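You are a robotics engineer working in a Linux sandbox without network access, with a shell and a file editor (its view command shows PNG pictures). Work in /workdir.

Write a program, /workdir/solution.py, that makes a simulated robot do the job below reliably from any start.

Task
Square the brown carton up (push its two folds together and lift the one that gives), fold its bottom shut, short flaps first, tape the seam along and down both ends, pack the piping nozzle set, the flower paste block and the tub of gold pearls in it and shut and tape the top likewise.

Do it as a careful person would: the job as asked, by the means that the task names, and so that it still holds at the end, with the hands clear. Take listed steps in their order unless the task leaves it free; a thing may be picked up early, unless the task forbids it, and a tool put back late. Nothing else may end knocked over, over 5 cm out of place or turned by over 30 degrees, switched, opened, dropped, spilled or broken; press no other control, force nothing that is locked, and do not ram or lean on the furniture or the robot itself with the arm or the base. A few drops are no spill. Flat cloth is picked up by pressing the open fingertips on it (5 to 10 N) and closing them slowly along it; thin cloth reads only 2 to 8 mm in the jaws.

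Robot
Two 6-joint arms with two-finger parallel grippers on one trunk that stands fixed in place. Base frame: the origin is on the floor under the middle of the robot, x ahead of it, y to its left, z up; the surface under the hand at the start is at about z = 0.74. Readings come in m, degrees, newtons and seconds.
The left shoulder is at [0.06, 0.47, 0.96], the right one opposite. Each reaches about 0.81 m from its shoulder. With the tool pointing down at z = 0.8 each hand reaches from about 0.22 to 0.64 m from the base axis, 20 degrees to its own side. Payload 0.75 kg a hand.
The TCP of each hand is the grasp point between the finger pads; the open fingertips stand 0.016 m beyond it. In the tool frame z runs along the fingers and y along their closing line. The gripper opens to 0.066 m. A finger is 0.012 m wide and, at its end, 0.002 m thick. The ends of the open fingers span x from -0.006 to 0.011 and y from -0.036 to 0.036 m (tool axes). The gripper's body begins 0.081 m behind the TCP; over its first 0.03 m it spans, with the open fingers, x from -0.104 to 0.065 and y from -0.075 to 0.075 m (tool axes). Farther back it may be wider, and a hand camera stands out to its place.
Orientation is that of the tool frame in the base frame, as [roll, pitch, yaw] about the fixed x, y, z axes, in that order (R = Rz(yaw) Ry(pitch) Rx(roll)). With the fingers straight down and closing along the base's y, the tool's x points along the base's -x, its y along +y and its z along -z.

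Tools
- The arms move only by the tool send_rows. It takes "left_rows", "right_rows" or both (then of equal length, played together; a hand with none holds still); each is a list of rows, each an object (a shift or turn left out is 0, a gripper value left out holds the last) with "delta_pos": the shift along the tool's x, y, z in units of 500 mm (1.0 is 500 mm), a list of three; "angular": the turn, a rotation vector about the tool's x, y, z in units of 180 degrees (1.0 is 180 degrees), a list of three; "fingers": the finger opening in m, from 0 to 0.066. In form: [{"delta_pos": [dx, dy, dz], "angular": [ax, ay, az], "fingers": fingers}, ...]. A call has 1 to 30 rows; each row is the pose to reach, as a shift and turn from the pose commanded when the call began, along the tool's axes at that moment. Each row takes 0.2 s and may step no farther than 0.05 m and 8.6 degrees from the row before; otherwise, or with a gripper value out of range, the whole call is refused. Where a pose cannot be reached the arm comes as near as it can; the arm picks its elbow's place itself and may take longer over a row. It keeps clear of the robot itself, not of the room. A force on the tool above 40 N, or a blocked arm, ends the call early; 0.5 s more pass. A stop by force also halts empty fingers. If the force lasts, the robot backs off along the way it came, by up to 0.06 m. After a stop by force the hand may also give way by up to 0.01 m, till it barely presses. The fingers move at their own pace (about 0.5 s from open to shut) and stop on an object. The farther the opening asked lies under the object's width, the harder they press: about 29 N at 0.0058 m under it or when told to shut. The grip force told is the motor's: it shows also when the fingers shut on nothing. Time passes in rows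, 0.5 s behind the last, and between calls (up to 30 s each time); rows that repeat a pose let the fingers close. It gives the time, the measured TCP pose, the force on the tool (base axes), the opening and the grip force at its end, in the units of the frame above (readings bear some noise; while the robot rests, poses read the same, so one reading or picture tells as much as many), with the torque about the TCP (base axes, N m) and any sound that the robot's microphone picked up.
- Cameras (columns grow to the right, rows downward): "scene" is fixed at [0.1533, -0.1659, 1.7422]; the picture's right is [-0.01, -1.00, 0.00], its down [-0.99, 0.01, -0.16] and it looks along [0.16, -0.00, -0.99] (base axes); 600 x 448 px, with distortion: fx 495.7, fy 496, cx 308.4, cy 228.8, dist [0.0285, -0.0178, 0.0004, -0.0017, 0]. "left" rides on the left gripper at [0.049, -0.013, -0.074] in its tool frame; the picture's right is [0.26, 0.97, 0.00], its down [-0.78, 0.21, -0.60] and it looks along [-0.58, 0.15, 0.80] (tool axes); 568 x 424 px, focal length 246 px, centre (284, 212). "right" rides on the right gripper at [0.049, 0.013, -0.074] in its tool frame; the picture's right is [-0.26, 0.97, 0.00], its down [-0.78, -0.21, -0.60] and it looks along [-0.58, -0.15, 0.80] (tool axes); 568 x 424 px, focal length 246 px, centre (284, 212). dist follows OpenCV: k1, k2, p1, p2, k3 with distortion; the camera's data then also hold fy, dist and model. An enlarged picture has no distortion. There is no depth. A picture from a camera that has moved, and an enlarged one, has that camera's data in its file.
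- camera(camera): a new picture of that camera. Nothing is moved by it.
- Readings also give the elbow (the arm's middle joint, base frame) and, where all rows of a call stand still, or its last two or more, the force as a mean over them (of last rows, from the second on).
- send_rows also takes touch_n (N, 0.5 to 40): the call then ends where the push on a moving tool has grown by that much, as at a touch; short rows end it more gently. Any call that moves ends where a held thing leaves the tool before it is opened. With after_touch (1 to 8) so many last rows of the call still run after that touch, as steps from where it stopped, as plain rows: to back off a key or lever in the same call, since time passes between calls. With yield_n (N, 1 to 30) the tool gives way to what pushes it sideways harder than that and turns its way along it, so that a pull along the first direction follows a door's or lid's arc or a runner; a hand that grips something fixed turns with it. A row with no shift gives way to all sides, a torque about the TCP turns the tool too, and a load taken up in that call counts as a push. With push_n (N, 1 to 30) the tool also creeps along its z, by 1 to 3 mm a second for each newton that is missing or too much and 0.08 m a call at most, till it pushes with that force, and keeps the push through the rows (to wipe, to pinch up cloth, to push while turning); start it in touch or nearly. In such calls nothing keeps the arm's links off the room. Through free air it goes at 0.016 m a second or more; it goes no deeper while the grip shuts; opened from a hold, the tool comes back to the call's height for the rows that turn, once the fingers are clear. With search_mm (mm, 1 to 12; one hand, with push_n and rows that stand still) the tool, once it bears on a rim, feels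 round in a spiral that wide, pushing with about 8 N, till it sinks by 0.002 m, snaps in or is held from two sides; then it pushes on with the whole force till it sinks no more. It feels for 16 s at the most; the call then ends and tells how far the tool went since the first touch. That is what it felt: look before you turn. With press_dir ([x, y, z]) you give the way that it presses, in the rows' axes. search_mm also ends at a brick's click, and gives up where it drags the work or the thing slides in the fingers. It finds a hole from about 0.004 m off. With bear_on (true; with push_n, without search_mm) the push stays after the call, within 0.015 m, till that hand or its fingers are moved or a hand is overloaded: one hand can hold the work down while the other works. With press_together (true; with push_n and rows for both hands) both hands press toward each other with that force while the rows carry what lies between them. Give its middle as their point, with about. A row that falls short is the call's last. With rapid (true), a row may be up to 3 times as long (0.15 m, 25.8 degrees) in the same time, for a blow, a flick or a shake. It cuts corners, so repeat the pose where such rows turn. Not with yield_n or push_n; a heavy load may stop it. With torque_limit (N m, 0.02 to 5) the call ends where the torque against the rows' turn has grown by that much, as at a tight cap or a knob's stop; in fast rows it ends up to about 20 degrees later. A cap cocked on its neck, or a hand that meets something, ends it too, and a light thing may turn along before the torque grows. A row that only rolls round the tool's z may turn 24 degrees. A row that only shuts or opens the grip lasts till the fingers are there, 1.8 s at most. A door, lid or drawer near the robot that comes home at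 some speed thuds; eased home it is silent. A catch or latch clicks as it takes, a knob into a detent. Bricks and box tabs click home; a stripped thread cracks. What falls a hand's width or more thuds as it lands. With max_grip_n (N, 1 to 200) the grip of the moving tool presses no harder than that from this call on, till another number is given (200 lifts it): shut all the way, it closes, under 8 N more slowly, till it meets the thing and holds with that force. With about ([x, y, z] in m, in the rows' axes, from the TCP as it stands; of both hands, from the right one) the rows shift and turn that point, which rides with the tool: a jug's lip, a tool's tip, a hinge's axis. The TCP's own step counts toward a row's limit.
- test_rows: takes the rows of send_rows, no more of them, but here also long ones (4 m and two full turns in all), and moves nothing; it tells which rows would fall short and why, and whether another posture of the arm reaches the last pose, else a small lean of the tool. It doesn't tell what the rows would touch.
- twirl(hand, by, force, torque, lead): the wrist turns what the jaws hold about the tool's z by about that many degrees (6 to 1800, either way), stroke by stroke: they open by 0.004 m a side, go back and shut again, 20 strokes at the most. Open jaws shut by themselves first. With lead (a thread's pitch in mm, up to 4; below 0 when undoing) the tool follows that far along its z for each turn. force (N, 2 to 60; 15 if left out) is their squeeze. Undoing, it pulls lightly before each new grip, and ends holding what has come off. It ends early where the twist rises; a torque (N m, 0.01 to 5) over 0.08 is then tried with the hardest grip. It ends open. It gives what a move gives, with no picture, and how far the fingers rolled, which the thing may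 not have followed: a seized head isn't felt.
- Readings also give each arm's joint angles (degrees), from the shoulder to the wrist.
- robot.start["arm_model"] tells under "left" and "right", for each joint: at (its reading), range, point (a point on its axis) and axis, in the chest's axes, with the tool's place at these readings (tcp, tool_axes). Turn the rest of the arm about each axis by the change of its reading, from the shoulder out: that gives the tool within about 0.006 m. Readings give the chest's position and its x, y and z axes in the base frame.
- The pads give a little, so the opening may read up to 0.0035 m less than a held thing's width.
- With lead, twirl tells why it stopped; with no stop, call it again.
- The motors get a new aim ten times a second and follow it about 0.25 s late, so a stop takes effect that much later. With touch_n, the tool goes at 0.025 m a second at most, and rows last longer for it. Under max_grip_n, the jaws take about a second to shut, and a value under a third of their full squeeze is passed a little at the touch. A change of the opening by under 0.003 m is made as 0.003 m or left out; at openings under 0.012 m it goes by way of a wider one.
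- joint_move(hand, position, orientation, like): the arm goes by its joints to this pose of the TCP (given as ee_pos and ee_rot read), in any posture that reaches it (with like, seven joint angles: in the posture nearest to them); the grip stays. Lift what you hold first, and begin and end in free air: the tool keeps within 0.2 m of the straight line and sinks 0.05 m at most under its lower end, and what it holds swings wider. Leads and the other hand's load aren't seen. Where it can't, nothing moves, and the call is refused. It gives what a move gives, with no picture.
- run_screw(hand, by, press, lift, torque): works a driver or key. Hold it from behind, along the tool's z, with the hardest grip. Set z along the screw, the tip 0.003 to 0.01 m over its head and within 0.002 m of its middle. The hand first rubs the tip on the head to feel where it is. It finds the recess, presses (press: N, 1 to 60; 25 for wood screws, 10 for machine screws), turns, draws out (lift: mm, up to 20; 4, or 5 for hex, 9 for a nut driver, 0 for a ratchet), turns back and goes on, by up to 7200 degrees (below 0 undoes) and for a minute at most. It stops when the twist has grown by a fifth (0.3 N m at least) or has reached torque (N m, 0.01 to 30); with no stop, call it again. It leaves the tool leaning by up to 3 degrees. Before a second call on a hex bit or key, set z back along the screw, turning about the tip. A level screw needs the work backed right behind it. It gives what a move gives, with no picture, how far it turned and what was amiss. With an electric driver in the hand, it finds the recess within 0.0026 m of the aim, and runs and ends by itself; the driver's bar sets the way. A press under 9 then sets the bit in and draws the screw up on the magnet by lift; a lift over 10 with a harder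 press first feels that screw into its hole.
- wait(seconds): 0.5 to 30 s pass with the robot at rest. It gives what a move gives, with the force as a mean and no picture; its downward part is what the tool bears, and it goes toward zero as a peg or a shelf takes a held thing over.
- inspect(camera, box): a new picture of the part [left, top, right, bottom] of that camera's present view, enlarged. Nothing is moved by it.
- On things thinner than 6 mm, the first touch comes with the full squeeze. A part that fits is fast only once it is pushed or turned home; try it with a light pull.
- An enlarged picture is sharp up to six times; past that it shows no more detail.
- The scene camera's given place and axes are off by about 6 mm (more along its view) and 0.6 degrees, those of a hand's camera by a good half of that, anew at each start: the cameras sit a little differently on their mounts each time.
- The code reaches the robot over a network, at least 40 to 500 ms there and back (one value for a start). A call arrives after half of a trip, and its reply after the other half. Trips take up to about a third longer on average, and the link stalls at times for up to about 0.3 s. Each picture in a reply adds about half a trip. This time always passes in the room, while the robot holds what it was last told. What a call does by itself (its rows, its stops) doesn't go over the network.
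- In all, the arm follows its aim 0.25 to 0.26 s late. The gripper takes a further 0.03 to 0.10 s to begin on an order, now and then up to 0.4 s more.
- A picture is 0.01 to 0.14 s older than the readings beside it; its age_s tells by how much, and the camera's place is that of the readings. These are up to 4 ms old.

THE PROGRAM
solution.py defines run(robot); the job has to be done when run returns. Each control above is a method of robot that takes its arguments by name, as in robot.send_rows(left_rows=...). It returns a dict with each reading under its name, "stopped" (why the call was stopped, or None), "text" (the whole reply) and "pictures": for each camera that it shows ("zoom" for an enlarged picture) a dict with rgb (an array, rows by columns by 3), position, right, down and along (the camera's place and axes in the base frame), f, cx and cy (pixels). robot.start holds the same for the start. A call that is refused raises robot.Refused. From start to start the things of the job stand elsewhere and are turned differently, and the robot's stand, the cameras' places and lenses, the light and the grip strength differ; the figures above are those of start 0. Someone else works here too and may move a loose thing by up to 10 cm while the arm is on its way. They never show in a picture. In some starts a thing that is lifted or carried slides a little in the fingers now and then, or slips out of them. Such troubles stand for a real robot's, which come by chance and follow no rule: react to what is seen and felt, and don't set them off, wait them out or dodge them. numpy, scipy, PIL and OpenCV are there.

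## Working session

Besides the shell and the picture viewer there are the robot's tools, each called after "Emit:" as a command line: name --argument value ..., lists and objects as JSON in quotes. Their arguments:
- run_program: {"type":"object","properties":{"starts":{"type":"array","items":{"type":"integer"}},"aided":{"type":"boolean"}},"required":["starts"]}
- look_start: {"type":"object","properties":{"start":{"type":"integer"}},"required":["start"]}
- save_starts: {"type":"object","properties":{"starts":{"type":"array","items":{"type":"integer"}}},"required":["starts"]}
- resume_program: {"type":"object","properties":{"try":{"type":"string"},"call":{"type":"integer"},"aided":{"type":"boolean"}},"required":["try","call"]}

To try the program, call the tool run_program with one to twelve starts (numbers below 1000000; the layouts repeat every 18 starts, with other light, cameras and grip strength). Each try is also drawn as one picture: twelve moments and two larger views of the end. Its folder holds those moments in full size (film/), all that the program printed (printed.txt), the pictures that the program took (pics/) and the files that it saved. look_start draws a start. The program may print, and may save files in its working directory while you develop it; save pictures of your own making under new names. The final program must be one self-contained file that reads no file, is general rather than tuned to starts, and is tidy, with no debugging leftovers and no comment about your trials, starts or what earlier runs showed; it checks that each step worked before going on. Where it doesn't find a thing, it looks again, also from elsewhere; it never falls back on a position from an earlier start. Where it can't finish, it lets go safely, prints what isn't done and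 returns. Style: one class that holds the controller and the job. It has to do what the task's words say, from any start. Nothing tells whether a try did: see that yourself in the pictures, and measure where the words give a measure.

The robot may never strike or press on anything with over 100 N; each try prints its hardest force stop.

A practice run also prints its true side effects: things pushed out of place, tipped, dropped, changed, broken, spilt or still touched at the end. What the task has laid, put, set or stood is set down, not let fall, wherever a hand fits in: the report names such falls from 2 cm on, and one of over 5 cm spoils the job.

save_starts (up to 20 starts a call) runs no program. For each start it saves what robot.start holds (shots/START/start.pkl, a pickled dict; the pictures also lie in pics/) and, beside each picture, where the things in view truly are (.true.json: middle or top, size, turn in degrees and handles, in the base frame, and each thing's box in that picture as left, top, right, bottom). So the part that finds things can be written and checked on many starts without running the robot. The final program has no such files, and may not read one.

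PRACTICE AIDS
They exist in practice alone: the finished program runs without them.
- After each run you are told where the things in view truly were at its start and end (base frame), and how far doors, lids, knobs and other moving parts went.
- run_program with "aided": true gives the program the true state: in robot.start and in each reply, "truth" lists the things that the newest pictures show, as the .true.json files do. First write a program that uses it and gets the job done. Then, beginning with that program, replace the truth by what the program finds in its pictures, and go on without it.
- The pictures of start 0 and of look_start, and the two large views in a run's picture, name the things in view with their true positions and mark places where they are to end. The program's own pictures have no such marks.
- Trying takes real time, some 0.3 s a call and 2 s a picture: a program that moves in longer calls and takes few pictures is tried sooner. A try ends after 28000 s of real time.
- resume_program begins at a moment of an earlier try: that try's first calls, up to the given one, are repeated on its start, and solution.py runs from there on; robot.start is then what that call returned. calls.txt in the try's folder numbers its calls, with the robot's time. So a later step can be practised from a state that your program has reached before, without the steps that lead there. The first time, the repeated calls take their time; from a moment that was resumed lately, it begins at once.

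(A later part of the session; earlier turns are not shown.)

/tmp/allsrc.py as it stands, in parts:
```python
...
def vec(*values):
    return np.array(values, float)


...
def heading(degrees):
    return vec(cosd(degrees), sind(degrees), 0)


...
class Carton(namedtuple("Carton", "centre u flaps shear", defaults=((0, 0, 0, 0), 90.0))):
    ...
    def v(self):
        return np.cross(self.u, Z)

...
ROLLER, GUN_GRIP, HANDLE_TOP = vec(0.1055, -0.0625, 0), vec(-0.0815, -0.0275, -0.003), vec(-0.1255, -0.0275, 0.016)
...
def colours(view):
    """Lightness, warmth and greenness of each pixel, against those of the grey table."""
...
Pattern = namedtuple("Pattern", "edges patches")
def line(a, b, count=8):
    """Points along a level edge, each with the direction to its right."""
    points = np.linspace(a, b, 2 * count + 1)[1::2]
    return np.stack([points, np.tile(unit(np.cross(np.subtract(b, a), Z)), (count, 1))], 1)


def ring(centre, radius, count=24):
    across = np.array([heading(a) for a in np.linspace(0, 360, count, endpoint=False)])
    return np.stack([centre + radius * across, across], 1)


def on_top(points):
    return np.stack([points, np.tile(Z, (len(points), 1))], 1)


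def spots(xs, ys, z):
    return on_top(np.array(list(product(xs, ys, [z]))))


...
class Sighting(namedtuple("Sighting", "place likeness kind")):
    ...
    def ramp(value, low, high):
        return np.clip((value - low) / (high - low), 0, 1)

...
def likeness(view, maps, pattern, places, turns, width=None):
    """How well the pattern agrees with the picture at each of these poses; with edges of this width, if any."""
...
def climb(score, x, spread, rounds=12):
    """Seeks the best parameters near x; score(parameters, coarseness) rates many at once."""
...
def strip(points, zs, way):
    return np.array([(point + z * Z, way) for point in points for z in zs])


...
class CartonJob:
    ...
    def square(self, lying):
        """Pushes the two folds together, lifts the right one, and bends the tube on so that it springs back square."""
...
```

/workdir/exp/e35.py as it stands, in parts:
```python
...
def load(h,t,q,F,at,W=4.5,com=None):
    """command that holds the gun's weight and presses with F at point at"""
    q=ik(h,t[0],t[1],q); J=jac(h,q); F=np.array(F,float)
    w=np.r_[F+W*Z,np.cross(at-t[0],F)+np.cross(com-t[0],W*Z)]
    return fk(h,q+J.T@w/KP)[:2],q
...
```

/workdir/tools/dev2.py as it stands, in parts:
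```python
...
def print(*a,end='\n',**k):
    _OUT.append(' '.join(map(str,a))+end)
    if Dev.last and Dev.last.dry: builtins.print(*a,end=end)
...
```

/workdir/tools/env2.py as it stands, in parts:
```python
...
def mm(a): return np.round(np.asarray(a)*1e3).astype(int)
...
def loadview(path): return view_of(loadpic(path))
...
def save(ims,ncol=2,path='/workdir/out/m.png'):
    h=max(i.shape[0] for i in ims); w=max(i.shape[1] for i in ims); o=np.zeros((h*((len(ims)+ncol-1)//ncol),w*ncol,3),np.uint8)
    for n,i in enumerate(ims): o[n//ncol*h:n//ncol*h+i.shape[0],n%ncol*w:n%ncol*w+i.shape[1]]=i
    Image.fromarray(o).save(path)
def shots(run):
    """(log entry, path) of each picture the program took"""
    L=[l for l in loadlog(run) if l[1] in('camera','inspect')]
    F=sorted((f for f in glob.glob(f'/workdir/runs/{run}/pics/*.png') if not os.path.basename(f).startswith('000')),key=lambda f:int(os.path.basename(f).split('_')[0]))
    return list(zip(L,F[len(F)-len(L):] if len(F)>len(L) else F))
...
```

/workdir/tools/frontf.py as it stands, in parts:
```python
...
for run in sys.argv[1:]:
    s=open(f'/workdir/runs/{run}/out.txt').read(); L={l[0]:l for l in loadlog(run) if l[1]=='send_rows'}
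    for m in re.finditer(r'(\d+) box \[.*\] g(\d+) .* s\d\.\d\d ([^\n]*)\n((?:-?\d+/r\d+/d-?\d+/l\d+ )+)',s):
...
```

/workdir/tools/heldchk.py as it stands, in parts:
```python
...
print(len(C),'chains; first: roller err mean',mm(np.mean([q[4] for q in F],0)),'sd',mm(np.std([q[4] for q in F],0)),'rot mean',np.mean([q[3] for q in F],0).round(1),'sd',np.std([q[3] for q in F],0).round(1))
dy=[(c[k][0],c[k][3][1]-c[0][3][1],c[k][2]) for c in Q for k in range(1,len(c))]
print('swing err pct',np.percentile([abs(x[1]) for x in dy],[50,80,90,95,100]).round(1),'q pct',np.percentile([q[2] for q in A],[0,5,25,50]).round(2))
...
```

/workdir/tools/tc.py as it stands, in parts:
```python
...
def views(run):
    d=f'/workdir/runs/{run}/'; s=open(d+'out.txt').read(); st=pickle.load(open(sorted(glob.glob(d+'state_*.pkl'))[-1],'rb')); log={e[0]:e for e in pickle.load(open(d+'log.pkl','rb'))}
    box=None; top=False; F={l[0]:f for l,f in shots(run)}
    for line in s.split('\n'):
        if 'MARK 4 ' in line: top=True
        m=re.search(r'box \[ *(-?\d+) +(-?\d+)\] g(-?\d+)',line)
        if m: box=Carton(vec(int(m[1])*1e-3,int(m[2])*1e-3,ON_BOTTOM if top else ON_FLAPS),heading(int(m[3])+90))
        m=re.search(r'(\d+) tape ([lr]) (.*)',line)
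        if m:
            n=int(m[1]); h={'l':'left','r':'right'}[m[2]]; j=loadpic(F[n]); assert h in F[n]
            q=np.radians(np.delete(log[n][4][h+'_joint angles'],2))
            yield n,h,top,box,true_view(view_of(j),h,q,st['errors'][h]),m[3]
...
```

View /workdir/out/m.png

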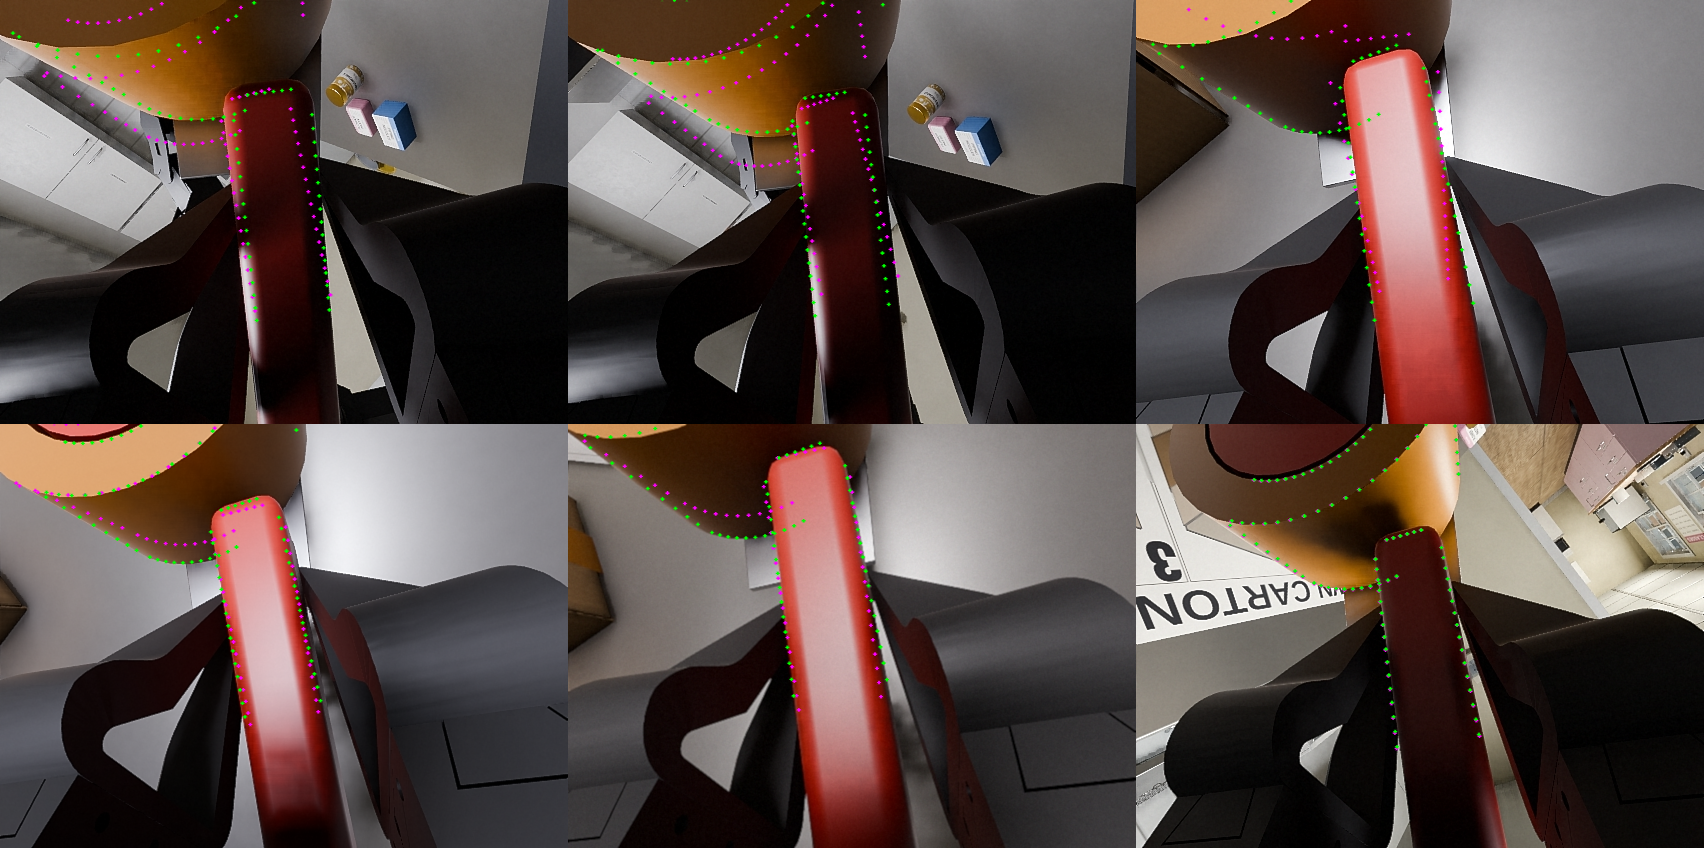

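```bash
cd /workdir && cat > /tmp/v3.py <<'E'
_paints=paints
def paints(view,distance):
    m=_paints(view,distance); light,warm,green=colours(view); ramp=lambda v,a,b:np.clip((v-a)/(b-a),0,1)
    m['tape']=(ramp(warm,0.25,0.6)*ramp(green+0.1*warm,-0.1,0.0)).astype(np.float32)
    return m
def held_pattern():
    def wall(bearings, zs, radius=0.054):
        return on_top(np.array([radius * heading(a) + z * Z for a in bearings for z in zs]))
    top, (x, y, z) = 0.026 * Z, HANDLE_TOP
    rim, hub, foot = (ring(*r, 72) for r in ((top, 0.054), (top, 0.0375), (top - 0.05 * Z, 0.054)))
    left, right = line((x + 0.06, y + 0.0102, z - 0.001), (x, y + 0.0102, z - 0.001), 16), line((x, y - 0.011, z - 0.004), (x + 0.06, y - 0.011, z - 0.004), 16)
    end = line((x + 0.0645, y - 0.007, z - 0.0015), (x + 0.0645, y + 0.007, z - 0.0015), 6)
    flanks = [strip([0.054 * heading(a)], np.linspace(-0.02, 0.02, 8), heading(a)) for a in (140, 262)]
    face, core = on_top(ring(top, 0.046, 72)[31:48, 0]), on_top(ring(top, 0.033, 72)[34:45, 0])
    up, low = np.linspace(-0.02, 0.02, 6), range(146, 185, 5)
    return Pattern(np.vstack([rim[30:50], hub[30:48], foot[29:40], *flanks, left, right, end]), [
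        ("red", 0.5, spots(np.linspace(x, x + 0.061, 10), (y - 0.007, y + 0.007), z)), ("red", W[0], core), ("red", -0.3, face), ("tape", W[1], face),
        ("red", 0.3, spots((x + 0.062,), (y - 0.005, y, y + 0.005), z)), ("red", -0.4, spots((x + 0.069, x + 0.073), (y - 0.005, y, y + 0.005), z)),
        ("tape", W[2], np.vstack([wall(low, (-0.021,)), wall((140,), up, 0.0515)])), ("tape", -W[2], np.vstack([wall(low, (-0.028,)), wall((140,), up, 0.057)]))])
SAG0=12; W=(0.15,0.1,0.8)
SPREAD=vec(0.03,0.11,0.07,0.006,0.002,0.005); FIRST=vec(0.03,0.1,0.04,0.008,0.002,0.007)
E
python3 tools/heldchk.py /tmp/v3.py; cp /tmp/v3.py /tmp/v4.py; echo "W=(0.2,0.0,1.3)" >> /tmp/v4.py;  python3 tools/heldchk.py /tmp/v4.py
```

```text
129 chains; first: roller err mean [ 3 -1 -7] sd [5 5 6] rot mean [-0.   0.5 -0.3] sd [1.5 1.3 0.8]
swing err pct [ 1.6  3.1  4.5  6.1 16. ] q pct [1.52 1.96 2.21 2.38]
bad swing | 072_201:570 5 q2.3 | 072_25:555 5 q2.0 | 072_25:575 -5 q2.0 | 072_25:668 5 q2.2 | 074_108:635 -5 q2.2 | 074_108:668 -8 q1.9 | 074_203:525 -5 q2.4 | 074_203:556 -7 q2.1 | 074_208:297 9 q1.9 | 074_208:318 -16 q1.5 | 074_208:400 8 q1.9 | 074_208:421 -9 q1.5 | 074_208:495 5 q2.0 | 074_208:513 -11 q1.6 | 074_208:591 6 q2.1 | 074_210:307 -7 q2.0
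bad first | 074_108:709 [ 1  4 11] q2.0 g[ 4 -1 -6] true[  1  -9 -17]
129 chains; first: roller err mean [ 3 -1 -6] sd [4 6 8] rot mean [-0.1  0.4 -0.5] sd [1.8 1.9 0.8]
swing err pct [ 1.9  3.8  5.5  8.1 16.1] q pct [1.72 2.12 2.46 2.65]
bad swing | 062_25:460 -5 q2.3 | 072_200:329 -5 q3.3 | 072_201:570 5 q2.5 | 072_25:555 6 q2.2 | 072_25:575 -7 q2.1 | 072_25:668 5 q2.4 | 074_108:635 -5 q2.4 | 074_108:668 -9 q2.0 | 074_108:746 5 q2.5 | 074_108:761 8 q2.3 | 074_108:780 5 q2.5 | 074_203:525 8 q2.6 | 074_203:540 13 q2.6 | 074_203:556 6 q2.3 | 074_205:840 5 q2.4 | 074_207:764 5 q2.3 | 074_208:297 8 q2.1 | 074_208:318 -16 q1.7 | 074_208:400 7 q2.2 | 074_208:421 -11 q1.9 | 074_208:495 5 q2.2 | 074_208:513 -10 q1.8 | 074_208:591 6 q2.3 | 074_210:307 -9 q2.1 | 074_31:503 -5 q3.3
bad first | 061_12:499 [ 4 -8 19] q2.1 g[  4   0 -10] true[-3  8  0] | 062_14:301 [-7  1 17] q1.9 g[ 8  2 -5] true[12 -3 -3] | 074_108:709 [ 4  3 23] q2.0 g[  7  -2 -11] true[  1  -9 -17] | 074_203:491 [-4 -3 31] q2.0 g[ 3 -1 -4] true[  4  -6 -11]
```

```bash
cd /workdir && python3 tools/heldchk.py /tmp/v1.py >/dev/null; python3 - <<'E'
exec(open('/workdir/tools/env2.py').read())
Q=pickle.load(open('/workdir/out/heldQ.pkl','rb'))
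for k in (1,2,3):
    d=np.array([np.r_[(c[k][5]-c[k-1][5])*1e3,c[k][3]+c[k][7]-c[k-1][3]-c[k-1][7],c[k][7]-c[k-1][7]] for c in Q if len(c)==4 and min(c[k][2],c[k-1][2])>2.1])
    print(k,len(d),'mean',d.mean(0).round(1),'sd',d.std(0).round(1)); 
d=np.array([np.r_[c[0][5]*1e3,c[0][3]+c[0][7]] for c in Q]); print('first',d.mean(0).round(1),d.std(0).round(1),d.min(0).round(),d.max(0).round())
for c in Q:
    if len(c)==4 and c[0][0][:3]=='074' and int(c[0][0].split(':')[1])<330: print(c[0][0],*[f'{mm(q[5])}{(q[3]+q[7]).round().astype(int)}t{q[7][1]:.0f}' for q in c])
E
```

```text
1 45 mean [ 1.8  1.3  0.   1.3 -1.6  4.3  2.2 -1.8  4.2] sd [2.1 0.7 1.8 1.4 1.7 1.  1.6 1.9 0.8]
2 39 mean [ 3.8  0.8 -2.7  0.9 -1.7 -5.5 -0.5 -2.1 -7.4] sd [1.8 0.9 2.1 1.3 2.1 1.8 1.9 2.5 1.7]
3 30 mean [ 1.8  1.3  0.8 -0.4  7.5  1.2 -3.1 10.1  2.8] sd [2.8 1.2 3.3 1.1 7.5 1.8 3.2 8.6 1.7]
first [ 7.8  0.3 -5.7 -0.1 11.4  0.3] [4.6 1.3 3.7 1.2 6.6 0.8] [ -9.  -2. -24.  -4.  -4.  -2.] [24.  4.  5.  3. 21.  3.]
074_108:305 [ 7  1 -4][-1  4  1]t2 [11  2 -5][0 4 4]t5 [15  2 -8][1 3 1]t4 [13  1 -5][1 6 0]t6
074_202:238 [10  0 -3][ 0 16  0]t17 [12  1 -3][ 3 14  4]t14 [19  3 -8][ 5 16  0]t15 [ 26   3 -17][ 3 12  5]t16
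074_203:222 [ 8  0 -9][-2  2  1]t-0 [ 8  2 -8][-2  1  4]t-0 [ 12   2 -14][ 1 -2 -2]t-4 [ 12   3 -11][ 1 -2  1]t-1
074_204:227 [ 8  0 -5][-1 16 -1]t16 [ 6  1 -5][ 3 14  4]t14 [10  3 -9][ 3 13  1]t15 [ 13   4 -10][ 3 15  2]t16
074_205:281 [ 5 -1 -8][-2  5  0]t4 [ 7  1 -6][0 3 4]t2 [ 13   0 -11][-1  1 -2]t-3 [16  2 -6][ 0 14  0]t15
074_206:276 [ 7  0 -4][ 0 18  0]t17 [11  1 -5][ 1 16  5]t16 [16  3 -8][ 5 14 -2]t15 [ 20   4 -16][ 4 10  2]t15
074_207:248 [ 3 -2 -7][-1  2  0]t1 [ 6  1 -7][1 1 5]t-1 [11  2 -9][ 2 -6 -1]t-7 [13  3 -7][ 2 15  0]t15
074_208:248 [ 9 -1 -4][ 2 13  1]t15 [10  0 -2][ 4 10  7]t9 [ 17   3 -17][ 3 11  3]t-4 [ 34   2 -11][-1 14  6]t10
074_209:235 [ 6  1 -8][2 8 1]t7 [  4   2 -10][2 7 5]t6 [  6   3 -11][3 4 1]t4 [ 10   4 -10][2 4 1]t5
074_210:240 [ 0  0 -7][0 1 3]t0 [-1  0 -5][0 0 5]t-2 [ 3  3 -7][ 1 -4  0]t-4 [ 4  4 -5][ 1 -2  0]t-0
074_31:323 [  7  -2 -17][ 1 21  0]t23 [ 11   1 -23][ 4 20  4]t20 [ 13   2 -28][ 4 20  0]t20 [  9   1 -27][ 1 32 -1]t35
```

```bash
cd /workdir && sed -i "s/^dy=\[(c\[k\]\[0\],/dy=[(c[k][0]+'*'*(k==3),/" tools/heldchk.py && cat > /tmp/v5.py <<'E'
_paints=paints
def paints(view,distance):
    m=_paints(view,distance); light,warm,green=colours(view); ramp=lambda v,a,b:np.clip((v-a)/(b-a),0,1)
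    m['tape']=(ramp(warm,0.25,0.6)*ramp(green+0.1*warm,-0.1,0.0)).astype(np.float32)
    return m
def held_pattern():
    def wall(bearings, zs, radius=0.054):
        return on_top(np.array([radius * heading(a) + z * Z for a in bearings for z in zs]))
    top, (x, y, z) = 0.026 * Z, HANDLE_TOP
    rim, hub, foot = (ring(*r, 72) for r in ((top, 0.054), (top, 0.0375), (top - 0.05 * Z, 0.054)))
    left, right = line((x + 0.06, y + 0.0102, z - 0.001), (x, y + 0.0102, z - 0.001), 16), line((x, y - 0.011, z - 0.004), (x + 0.06, y - 0.011, z - 0.004), 16)
    end = line((x + 0.0645, y - 0.007, z - 0.0015), (x + 0.0645, y + 0.007, z - 0.0015), 6)
    flanks = [strip([0.054 * heading(a)], np.linspace(-0.02, 0.02, 8), heading(a)) for a in (140, 262)]
    face, core = on_top(ring(top, 0.046, 72)[31:48, 0]), on_top(ring(top, 0.033, 72)[34:45, 0])
    up, low = np.linspace(-0.02, 0.0, 4), range(146, 180, 5)
    return Pattern(np.vstack([rim[30:50], hub[30:48], foot[29:40], *flanks, left, right, end]), [
        ("red", 0.5, spots(np.linspace(x, x + 0.061, 10), (y - 0.007, y + 0.007), z)), ("red", W[0], core), ("red", -0.3, face),
        ("red", 0.3, spots((x + 0.062,), (y - 0.005, y, y + 0.005), z)), ("red", -0.4, spots((x + 0.069, x + 0.073), (y - 0.005, y, y + 0.005), z)),
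        (PT, W[2], np.vstack([wall(low, (-0.021,)), wall((145,), up, 0.0515)])), (PT, -W[3], np.vstack([wall(low, (-0.028,)), wall((140,), up, 0.058)]))])
def fit_held(view, pattern, place, R, spread):
    maps = paints(view, np.linalg.norm(place - view.p))
    def poses(x):
        turns = R @ Rotation.from_rotvec(x[:, :3]).as_matrix()
        return place + (GUN_GRIP + x[:, 3:]) @ R.T - turns @ GUN_GRIP, turns
    def score(x, coarseness):
        return likeness(view, maps, pattern, *poses(x), 0.004 * coarseness ** 1.3) - PEN * np.square(x / spread).sum(1)
    seeds = np.random.default_rng(0).normal(0, 1.2 * spread, (NS, 6))
    x, quality = max((climb(score, seed, 0.4 * spread, 16) for seed in seeds[np.argsort(-score(seeds, 1))[:NC]]), key=lambda found: found[1])
    return *(a[0] for a in poses(x[None])), quality
SAG0=12; W=(0.15,0.1,0.6,0.5); PT='tape'; PEN=0.01; NS=6000; NC=6
SPREAD=vec(0.02,0.13,0.08,0.004,0.0015,0.002); FIRST=vec(0.03,0.12,0.04,0.008,0.002,0.005)
E
python3 tools/heldchk.py /tmp/v5.py; cp /tmp/v5.py /tmp/v6.py; echo "PT='gold'" >> /tmp/v6.py;  python3 tools/heldchk.py /tmp/v6.py
```

```text
129 chains; first: roller err mean [ 3 -1 -5] sd [5 6 8] rot mean [ 0.  -0.  -0.4] sd [1.6 2.6 0.8]
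swing err pct [ 1.9  5.9  8.7 10.1 18.3] q pct [1.15 1.77 2.   2.17]
bad swing | 061_1:388 5 q2.1 | 061_17:466 -18 q1.1 | 062_25:353 -6 q1.8 | 062_25:460 -7 q1.9 | 072_201:290 7 q2.2 | 072_201:325* 6 q2.5 | 072_201:553 9 q2.2 | 072_201:570 8 q2.1 | 072_201:588* 10 q2.6 | 072_25:268 7 q2.1 | 072_25:284 8 q2.1 | 072_25:539 9 q2.0 | 072_25:555 11 q1.9 | 072_25:653 7 q2.1 | 072_25:668 9 q2.0 | 074_108:635 -6 q2.0 | 074_108:650 -5 q1.9 | 074_108:668* -10 q1.7 | 074_108:780* -5 q2.1 | 074_203:525 -13 q2.0 | 074_203:540 -9 q2.1 | 074_203:556* -14 q1.8 | 074_205:824 8 q2.1 | 074_205:840 6 q1.9 | 074_205:858* 6 q2.4 | 074_206:735 5 q2.0 | 074_206:753* 6 q1.8 | 074_208:297 9 q1.7 | 074_208:318* -10 q1.4 | 074_208:400 5 q1.8 | 074_208:421* -13 q1.4 | 074_208:495 5 q1.9 | 074_208:513* -15 q1.5 | 074_208:591 5 q1.9 | 074_208:608* -15 q1.5 | 074_209:303* -7 q1.8 | 074_209:530 5 q2.0 | 074_209:546 6 q1.9 | 074_209:565* 6 q2.3 | 074_210:307* -10 q1.8 | 074_210:571* -5 q2.5 | 074_31:377 5 q2.4 | 074_31:467 5 q2.3 | 074_31:484 6 q2.5
bad first | 061_6:228 [ 2 -7  9] q2.3 g[ 3 -1 -4] true[ -2   5 -11] | 061_6:498 [ 4 -8 14] q2.0 g[ 7  0 -4] true[ 0  4 -9] | 061_9:336 [ 5  1 16] q1.9 g[12  0 -8] true[ 4 -2  0] | 062_14:301 [-6  1 21] q1.5 g[ 9  2 -7] true[12 -3 -3] | 072_201:253 [ 3  7 17] q2.0 g[ 6  0 -6] true[ 1 -7  1] | 072_201:518 [ 1  2 25] q1.8 g[ 6  1 -6] true[ 1 -6  0] | 072_25:503 [ 2 -7 12] q1.7 g[10 -2 -6] true[5 1 4] | 072_25:616 [  1 -10  10] q1.8 g[ 5 -2 -6] true[2 2 2] | 074_203:491 [ -9  16 -29] q1.8 g[-3 -1  2] true[  4  -6 -11] | 074_205:788 [ 1 -9 11] q1.8 g[ 6 -1 -7] true[3 2 3] | 074_207:351 [  5  -4 -23] q2.1 g[ 5 -1 -7] true[0 1 3] | 074_209:496 [ 8  3 15] q1.7 g[11 -1 -9] true[ 3 -1 -4]
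129 chains; first: roller err mean [ 3 -1 -5] sd [ 4  6 10] rot mean [-0.2 -0.  -0.3] sd [1.6 3.2 0.9]
swing err pct [ 1.8  3.5  7.1 12.3 23.8] q pct [1.12 1.6  1.89 2.04]
bad swing | 061_1:483 13 q1.5 | 061_17:360 18 q2.0 | 062_17:766 18 q2.0 | 062_2:454 5 q2.3 | 072_17:572* -17 q1.6 | 072_25:575* -8 q1.7 | 073_101:612 5 q2.2 | 074_203:525 -15 q2.0 | 074_203:540 -10 q2.1 | 074_203:556* -24 q1.6 | 074_204:298* -7 q2.0 | 074_205:729 6 q2.0 | 074_206:627 5 q2.0 | 074_206:645* -11 q1.7 | 074_206:735 6 q2.0 | 074_206:753* -24 q1.6 | 074_208:297 9 q1.7 | 074_208:400 7 q1.7 | 074_208:495 7 q1.8 | 074_208:591 7 q1.8 | 074_209:565* -8 q1.9 | 074_210:307* -17 q1.6 | 074_210:571* -12 q1.9 | 074_31:484 5 q2.4
bad first | 061_1:452 [ 2 -6 26] q2.0 g[ -6   0 -17] true[-9 -1 -4] | 061_17:328 [ 5 -9 57] q1.5 g[19  0  4] true[ 3  4 12] | 061_2:823 [ 3 -2 16] q1.7 g[19  0 -2] true[16  0  9] | 061_6:228 [ 2 -8  8] q2.2 g[ 3 -1 -5] true[ -2   5 -11] | 061_6:498 [ 6 -8 14] q1.9 g[ 8  0 -6] true[ 0  4 -9] | 062_17:734 [  5 -10  50] q1.6 g[25  1 -4] true[11  5  8] | 073_101:565 [ 7 -6  9] q1.9 g[11  1 -9] true[ 3  1 -2] | 074_203:491 [ -8  19 -32] q1.8 g[-2  0  0] true[  4  -6 -11] | 074_204:227 [-1 -9  8] q2.2 g[ 7 -2 -3] true[  5   1 -12]
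```

```bash
cd /workdir && cat > tools/tq.py <<'E'
import re,sys
for r in sys.argv[1:]:
    s=open(f'/workdir/runs/{r}/out.txt').read(); s=re.sub(r'TRUE \[.*?\] th\S+ dw \[.*?\] box \[.*?\] -?\d+','',s); s=re.sub(r'\s+',' ',s)
    for p in re.split(r'(?=\d+ felt \d+ \d+ T\d+/3/0)',s)[1:]:
        p=re.split(r'tape l|tape_seam|MARK',p)[0]; o=[]; tilt=''; pend=0; up=[]; op=[]
        for m in re.finditer(r'!([a-z, ]+)|T(-?\d+)/(\S+?)/|-?\d+,-?\d+>(-?\d+),(-?\d+),(-?\d+)(?:o(\S+))?',p):
            if m[1]: pend|='snap' in m[1]
            elif m[2]: tilt=m[2]; push=m[3]
            else:
                if pend: o.append(f'snap@T{tilt}:{m[4]},{m[6]}'); pend=0
                if tilt=='-55' and push in('0','0.5') and int(m[4])<112: up.append(int(m[6]))
                if m[7]: op.append((int(tilt),float(m[7])))
        print(r[4:].replace('start',''),p.split()[0],'open up %.1f top %.1f down %.1f'%tuple(max([x for t,x in op if f(t)] or [0]) for f in (lambda t:t>10,lambda t:t==-55,lambda t:-50<t<-20)),'up',up[:1],min(up or [0]),*o)
E
python3 tools/tq.py 074_start{31,108,138,202,203,204,205,206,207,208,209,210}
```

```text
31 3 open up 0.0 top 0.0 down 0.0 up [] 0
31 3 open up 0.0 top 0.0 down 0.0 up [] 0
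31 2 open up 22.6 top 22.9 down 22.6 up [62] 44
31 4 open up 0.0 top 0.0 down 0.0 up [] 0
31 4 open up 0.0 top 0.0 down 0.0 up [] 0
31 2 open up 22.6 top 22.6 down 22.6 up [52] 47 snap@T-38:126,-6
31 5 open up 0.0 top 0.0 down 0.0 up [] 0
31 4 open up 0.0 top 0.0 down 0.0 up [] 0
31 4 open up 22.9 top 22.9 down 22.9 up [46] 42 snap@T-38:121,-14
31 8 open up 0.0 top 0.0 down 0.0 up [] 0
31 3 open up 0.0 top 0.0 down 0.0 up [] 0
31 9 open up 22.6 top 22.6 down 22.6 up [49] 42 snap@T-55:117,-12 snap@T-38:120,-11
108 3 open up 0.0 top 0.0 down 0.0 up [] 0
108 1 open up 0.0 top 0.0 down 0.0 up [] 0
108 4 open up 22.0 top 23.1 down 23.3 up [52] 44 snap@T-45:121,-10
108 7 open up 0.0 top 0.0 down 0.0 up [] 0
108 1 open up 0.0 top 0.0 down 0.0 up [] 0
108 8 open up 23.1 top 23.3 down 23.5 up [49] 42 snap@T-55:117,-8 snap@T-38:120,-8
138 3 open up 0.0 top 0.0 down 0.0 up [] 0
138 6 open up 0.0 top 0.0 down 0.0 up [] 0
138 5 open up 22.4 top 23.0 down 23.0 up [49] 43 snap@T-38:117,-12
202 2 open up 0.0 top 0.0 down 0.0 up [] 0
202 4 open up 0.0 top 0.0 down 0.0 up [] 0
202 6 open up 23.0 top 22.9 down 22.9 up [54] 50 snap@T-38:121,-3
202 5 open up 0.0 top 0.0 down 0.0 up [] 0
202 1 open up 0.0 top 0.0 down 0.0 up [] 0
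202 2 open up 22.7 top 22.7 down 22.7 up [50] 48 snap@T-55:115,-6 snap@T-38:116,-6
203 2 open up 0.0 top 0.0 down 0.0 up [] 0
203 3 open up 0.0 top 0.0 down 0.0 up [] 0
203 0 open up 23.7 top 23.5 down 23.3 up [54] 43 snap@T-45:119,-5
204 2 open up 0.0 top 0.0 down 0.0 up [] 0
204 3 open up 0.0 top 0.0 down 0.0 up [] 0
204 6 open up 22.1 top 23.1 down 23.1 up [52] 47 snap@T-38:121,-8
205 2 open up 0.0 top 0.0 down 0.0 up [] 0
205 8 open up 0.0 top 0.0 down 0.0 up [] 0
205 9 open up 24.8 top 24.1 down 24.1 up [55] 46 snap@T-38:125,-2
205 6 open up 0.0 top 0.0 down 0.0 up [] 0
205 8 open up 0.0 top 0.0 down 0.0 up [] 0
205 8 open up 25.5 top 24.1 down 24.1 up [52] 38 snap@T27:-93,60 snap@T-55:150,16 snap@T-55:125,-5 snap@T-38:125,-6
205 7 open up 0.0 top 0.0 down 0.0 up [] 0
205 9 open up 0.0 top 0.0 down 0.0 up [] 0
205 7 open up 25.5 top 23.8 down 23.8 up [51] 37 snap@T-55:153,31 snap@T-55:125,-9 snap@T-38:125,-8
206 2 open up 0.0 top 0.0 down 0.0 up [] 0
206 8 open up 0.0 top 0.0 down 0.0 up [] 0
206 9 open up 23.4 top 23.4 down 23.4 up [51] 47 snap@T-38:140,-4
206 5 open up 0.0 top 0.0 down 0.0 up [] 0
206 8 open up 0.0 top 0.0 down 0.0 up [] 0
206 4 open up 26.1 top 23.8 down 23.8 up [50] 42 snap@T-55:125,33 snap@T-55:127,-5 snap@T-38:128,-4
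206 6 open up 0.0 top 0.0 down 0.0 up [] 0
206 9 open up 0.0 top 0.0 down 0.0 up [] 0
206 3 open up 25.7 top 23.8 down 22.1 up [48] 42 snap@T-45:86,0
207 2 open up 0.0 top 0.0 down 0.0 up [] 0
207 5 open up 0.0 top 0.0 down 0.0 up [] 0
207 7 open up 25.5 top 24.0 down 24.3 up [56] 45 snap@T27:-94,66 snap@T-38:126,-3
207 3 open up 0.0 top 0.0 down 0.0 up [] 0
207 6 open up 0.0 top 0.0 down 0.0 up [] 0
207 0 open up 25.2 top 23.7 down 23.7 up [55] 47 snap@T-38:128,-1
207 6 open up 0.0 top 0.0 down 0.0 up [] 0
207 2 open up 0.0 top 0.0 down 0.0 up [] 0
207 6 open up 25.5 top 24.0 down 24.0 up [53] 37 snap@T27:-97,62 snap@T-55:133,39 snap@T-55:127,-3 snap@T-38:127,-3
207 7 open up 0.0 top 0.0 down 0.0 up [] 0
207 2 open up 0.0 top 0.0 down 0.0 up [] 0
207 3 open up 25.5 top 24.0 down 24.0 up [52] 40 snap@T-55:156,6 snap@T-55:125,-2 snap@T-38:124,-4
208 2 open up 0.0 top 0.0 down 0.0 up [] 0
208 5 open up 0.0 top 0.0 down 0.0 up [] 0
208 7 open up 25.8 top 24.6 down 25.3 up [53] 35 snap@T23:-97,62 snap@T-55:140,7
208 3 open up 0.0 top 0.0 down 0.0 up [] 0
208 6 open up 0.0 top 0.0 down 0.0 up [] 0
208 0 open up 25.5 top 24.4 down 26.0 up [53] 41 snap@T27:-98,61 snap@T-55:137,37
208 4 open up 0.0 top 0.0 down 0.0 up [] 0
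208 5 open up 0.0 top 0.0 down 0.0 up [] 0
208 5 open up 25.8 top 24.6 down 25.1 up [54] 41 snap@T-45:96,-3
208 5 open up 0.0 top 0.0 down 0.0 up [] 0
208 4 open up 0.0 top 0.0 down 0.0 up [] 0
208 9 open up 25.5 top 24.4 down 24.6 up [52] 47 snap@T-45:110,-4
209 2 open up 0.0 top 0.0 down 0.0 up [] 0
209 4 open up 0.0 top 0.0 down 0.0 up [] 0
209 3 open up 21.8 top 23.8 down 23.8 up [55] 47 snap@T-45:116,-10
210 2 open up 0.0 top 0.0 down 0.0 up [] 0
210 4 open up 0.0 top 0.0 down 0.0 up [] 0
210 8 open up 22.9 top 23.2 down 23.2 up [59] 48 snap@T-45:118,-6
210 5 open up 0.0 top 0.0 down 0.0 up [] 0
210 1 open up 0.0 top 0.0 down 0.0 up [] 0
210 2 open up 22.3 top 23.6 down 23.6 up [54] 46 snap@T-45:118,-6
```

```bash
cd /workdir && cat > /tmp/t3.py <<'E'
import warnings; warnings.simplefilter('ignore')
exec(open('/workdir/tools/env2.py').read())
import re
ims=[]
for a in sys.argv[1:]:
    s,side,k=a.split(':'); run='074_start'+s if '_' not in s else s
    n=[int(x) for x in re.findall(r'(\d+) tape '+side,open(f'/workdir/runs/{run}/out.txt').read())][int(k)]
    l,p=[x for x in shots(run) if x[0][0]==n][0]; v=loadview(p); im=v.rgb.copy(); cv2.putText(im,a,(5,415),0,0.8,(0,255,0),2); ims.append(im[:300,60:500] if 0 else im)
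save(ims,3)
E
python3 /tmp/t3.py 108:l:1 205:r:1 206:l:1 207:r:0 207:l:2 207:r:2
```

```text
(no output)
```

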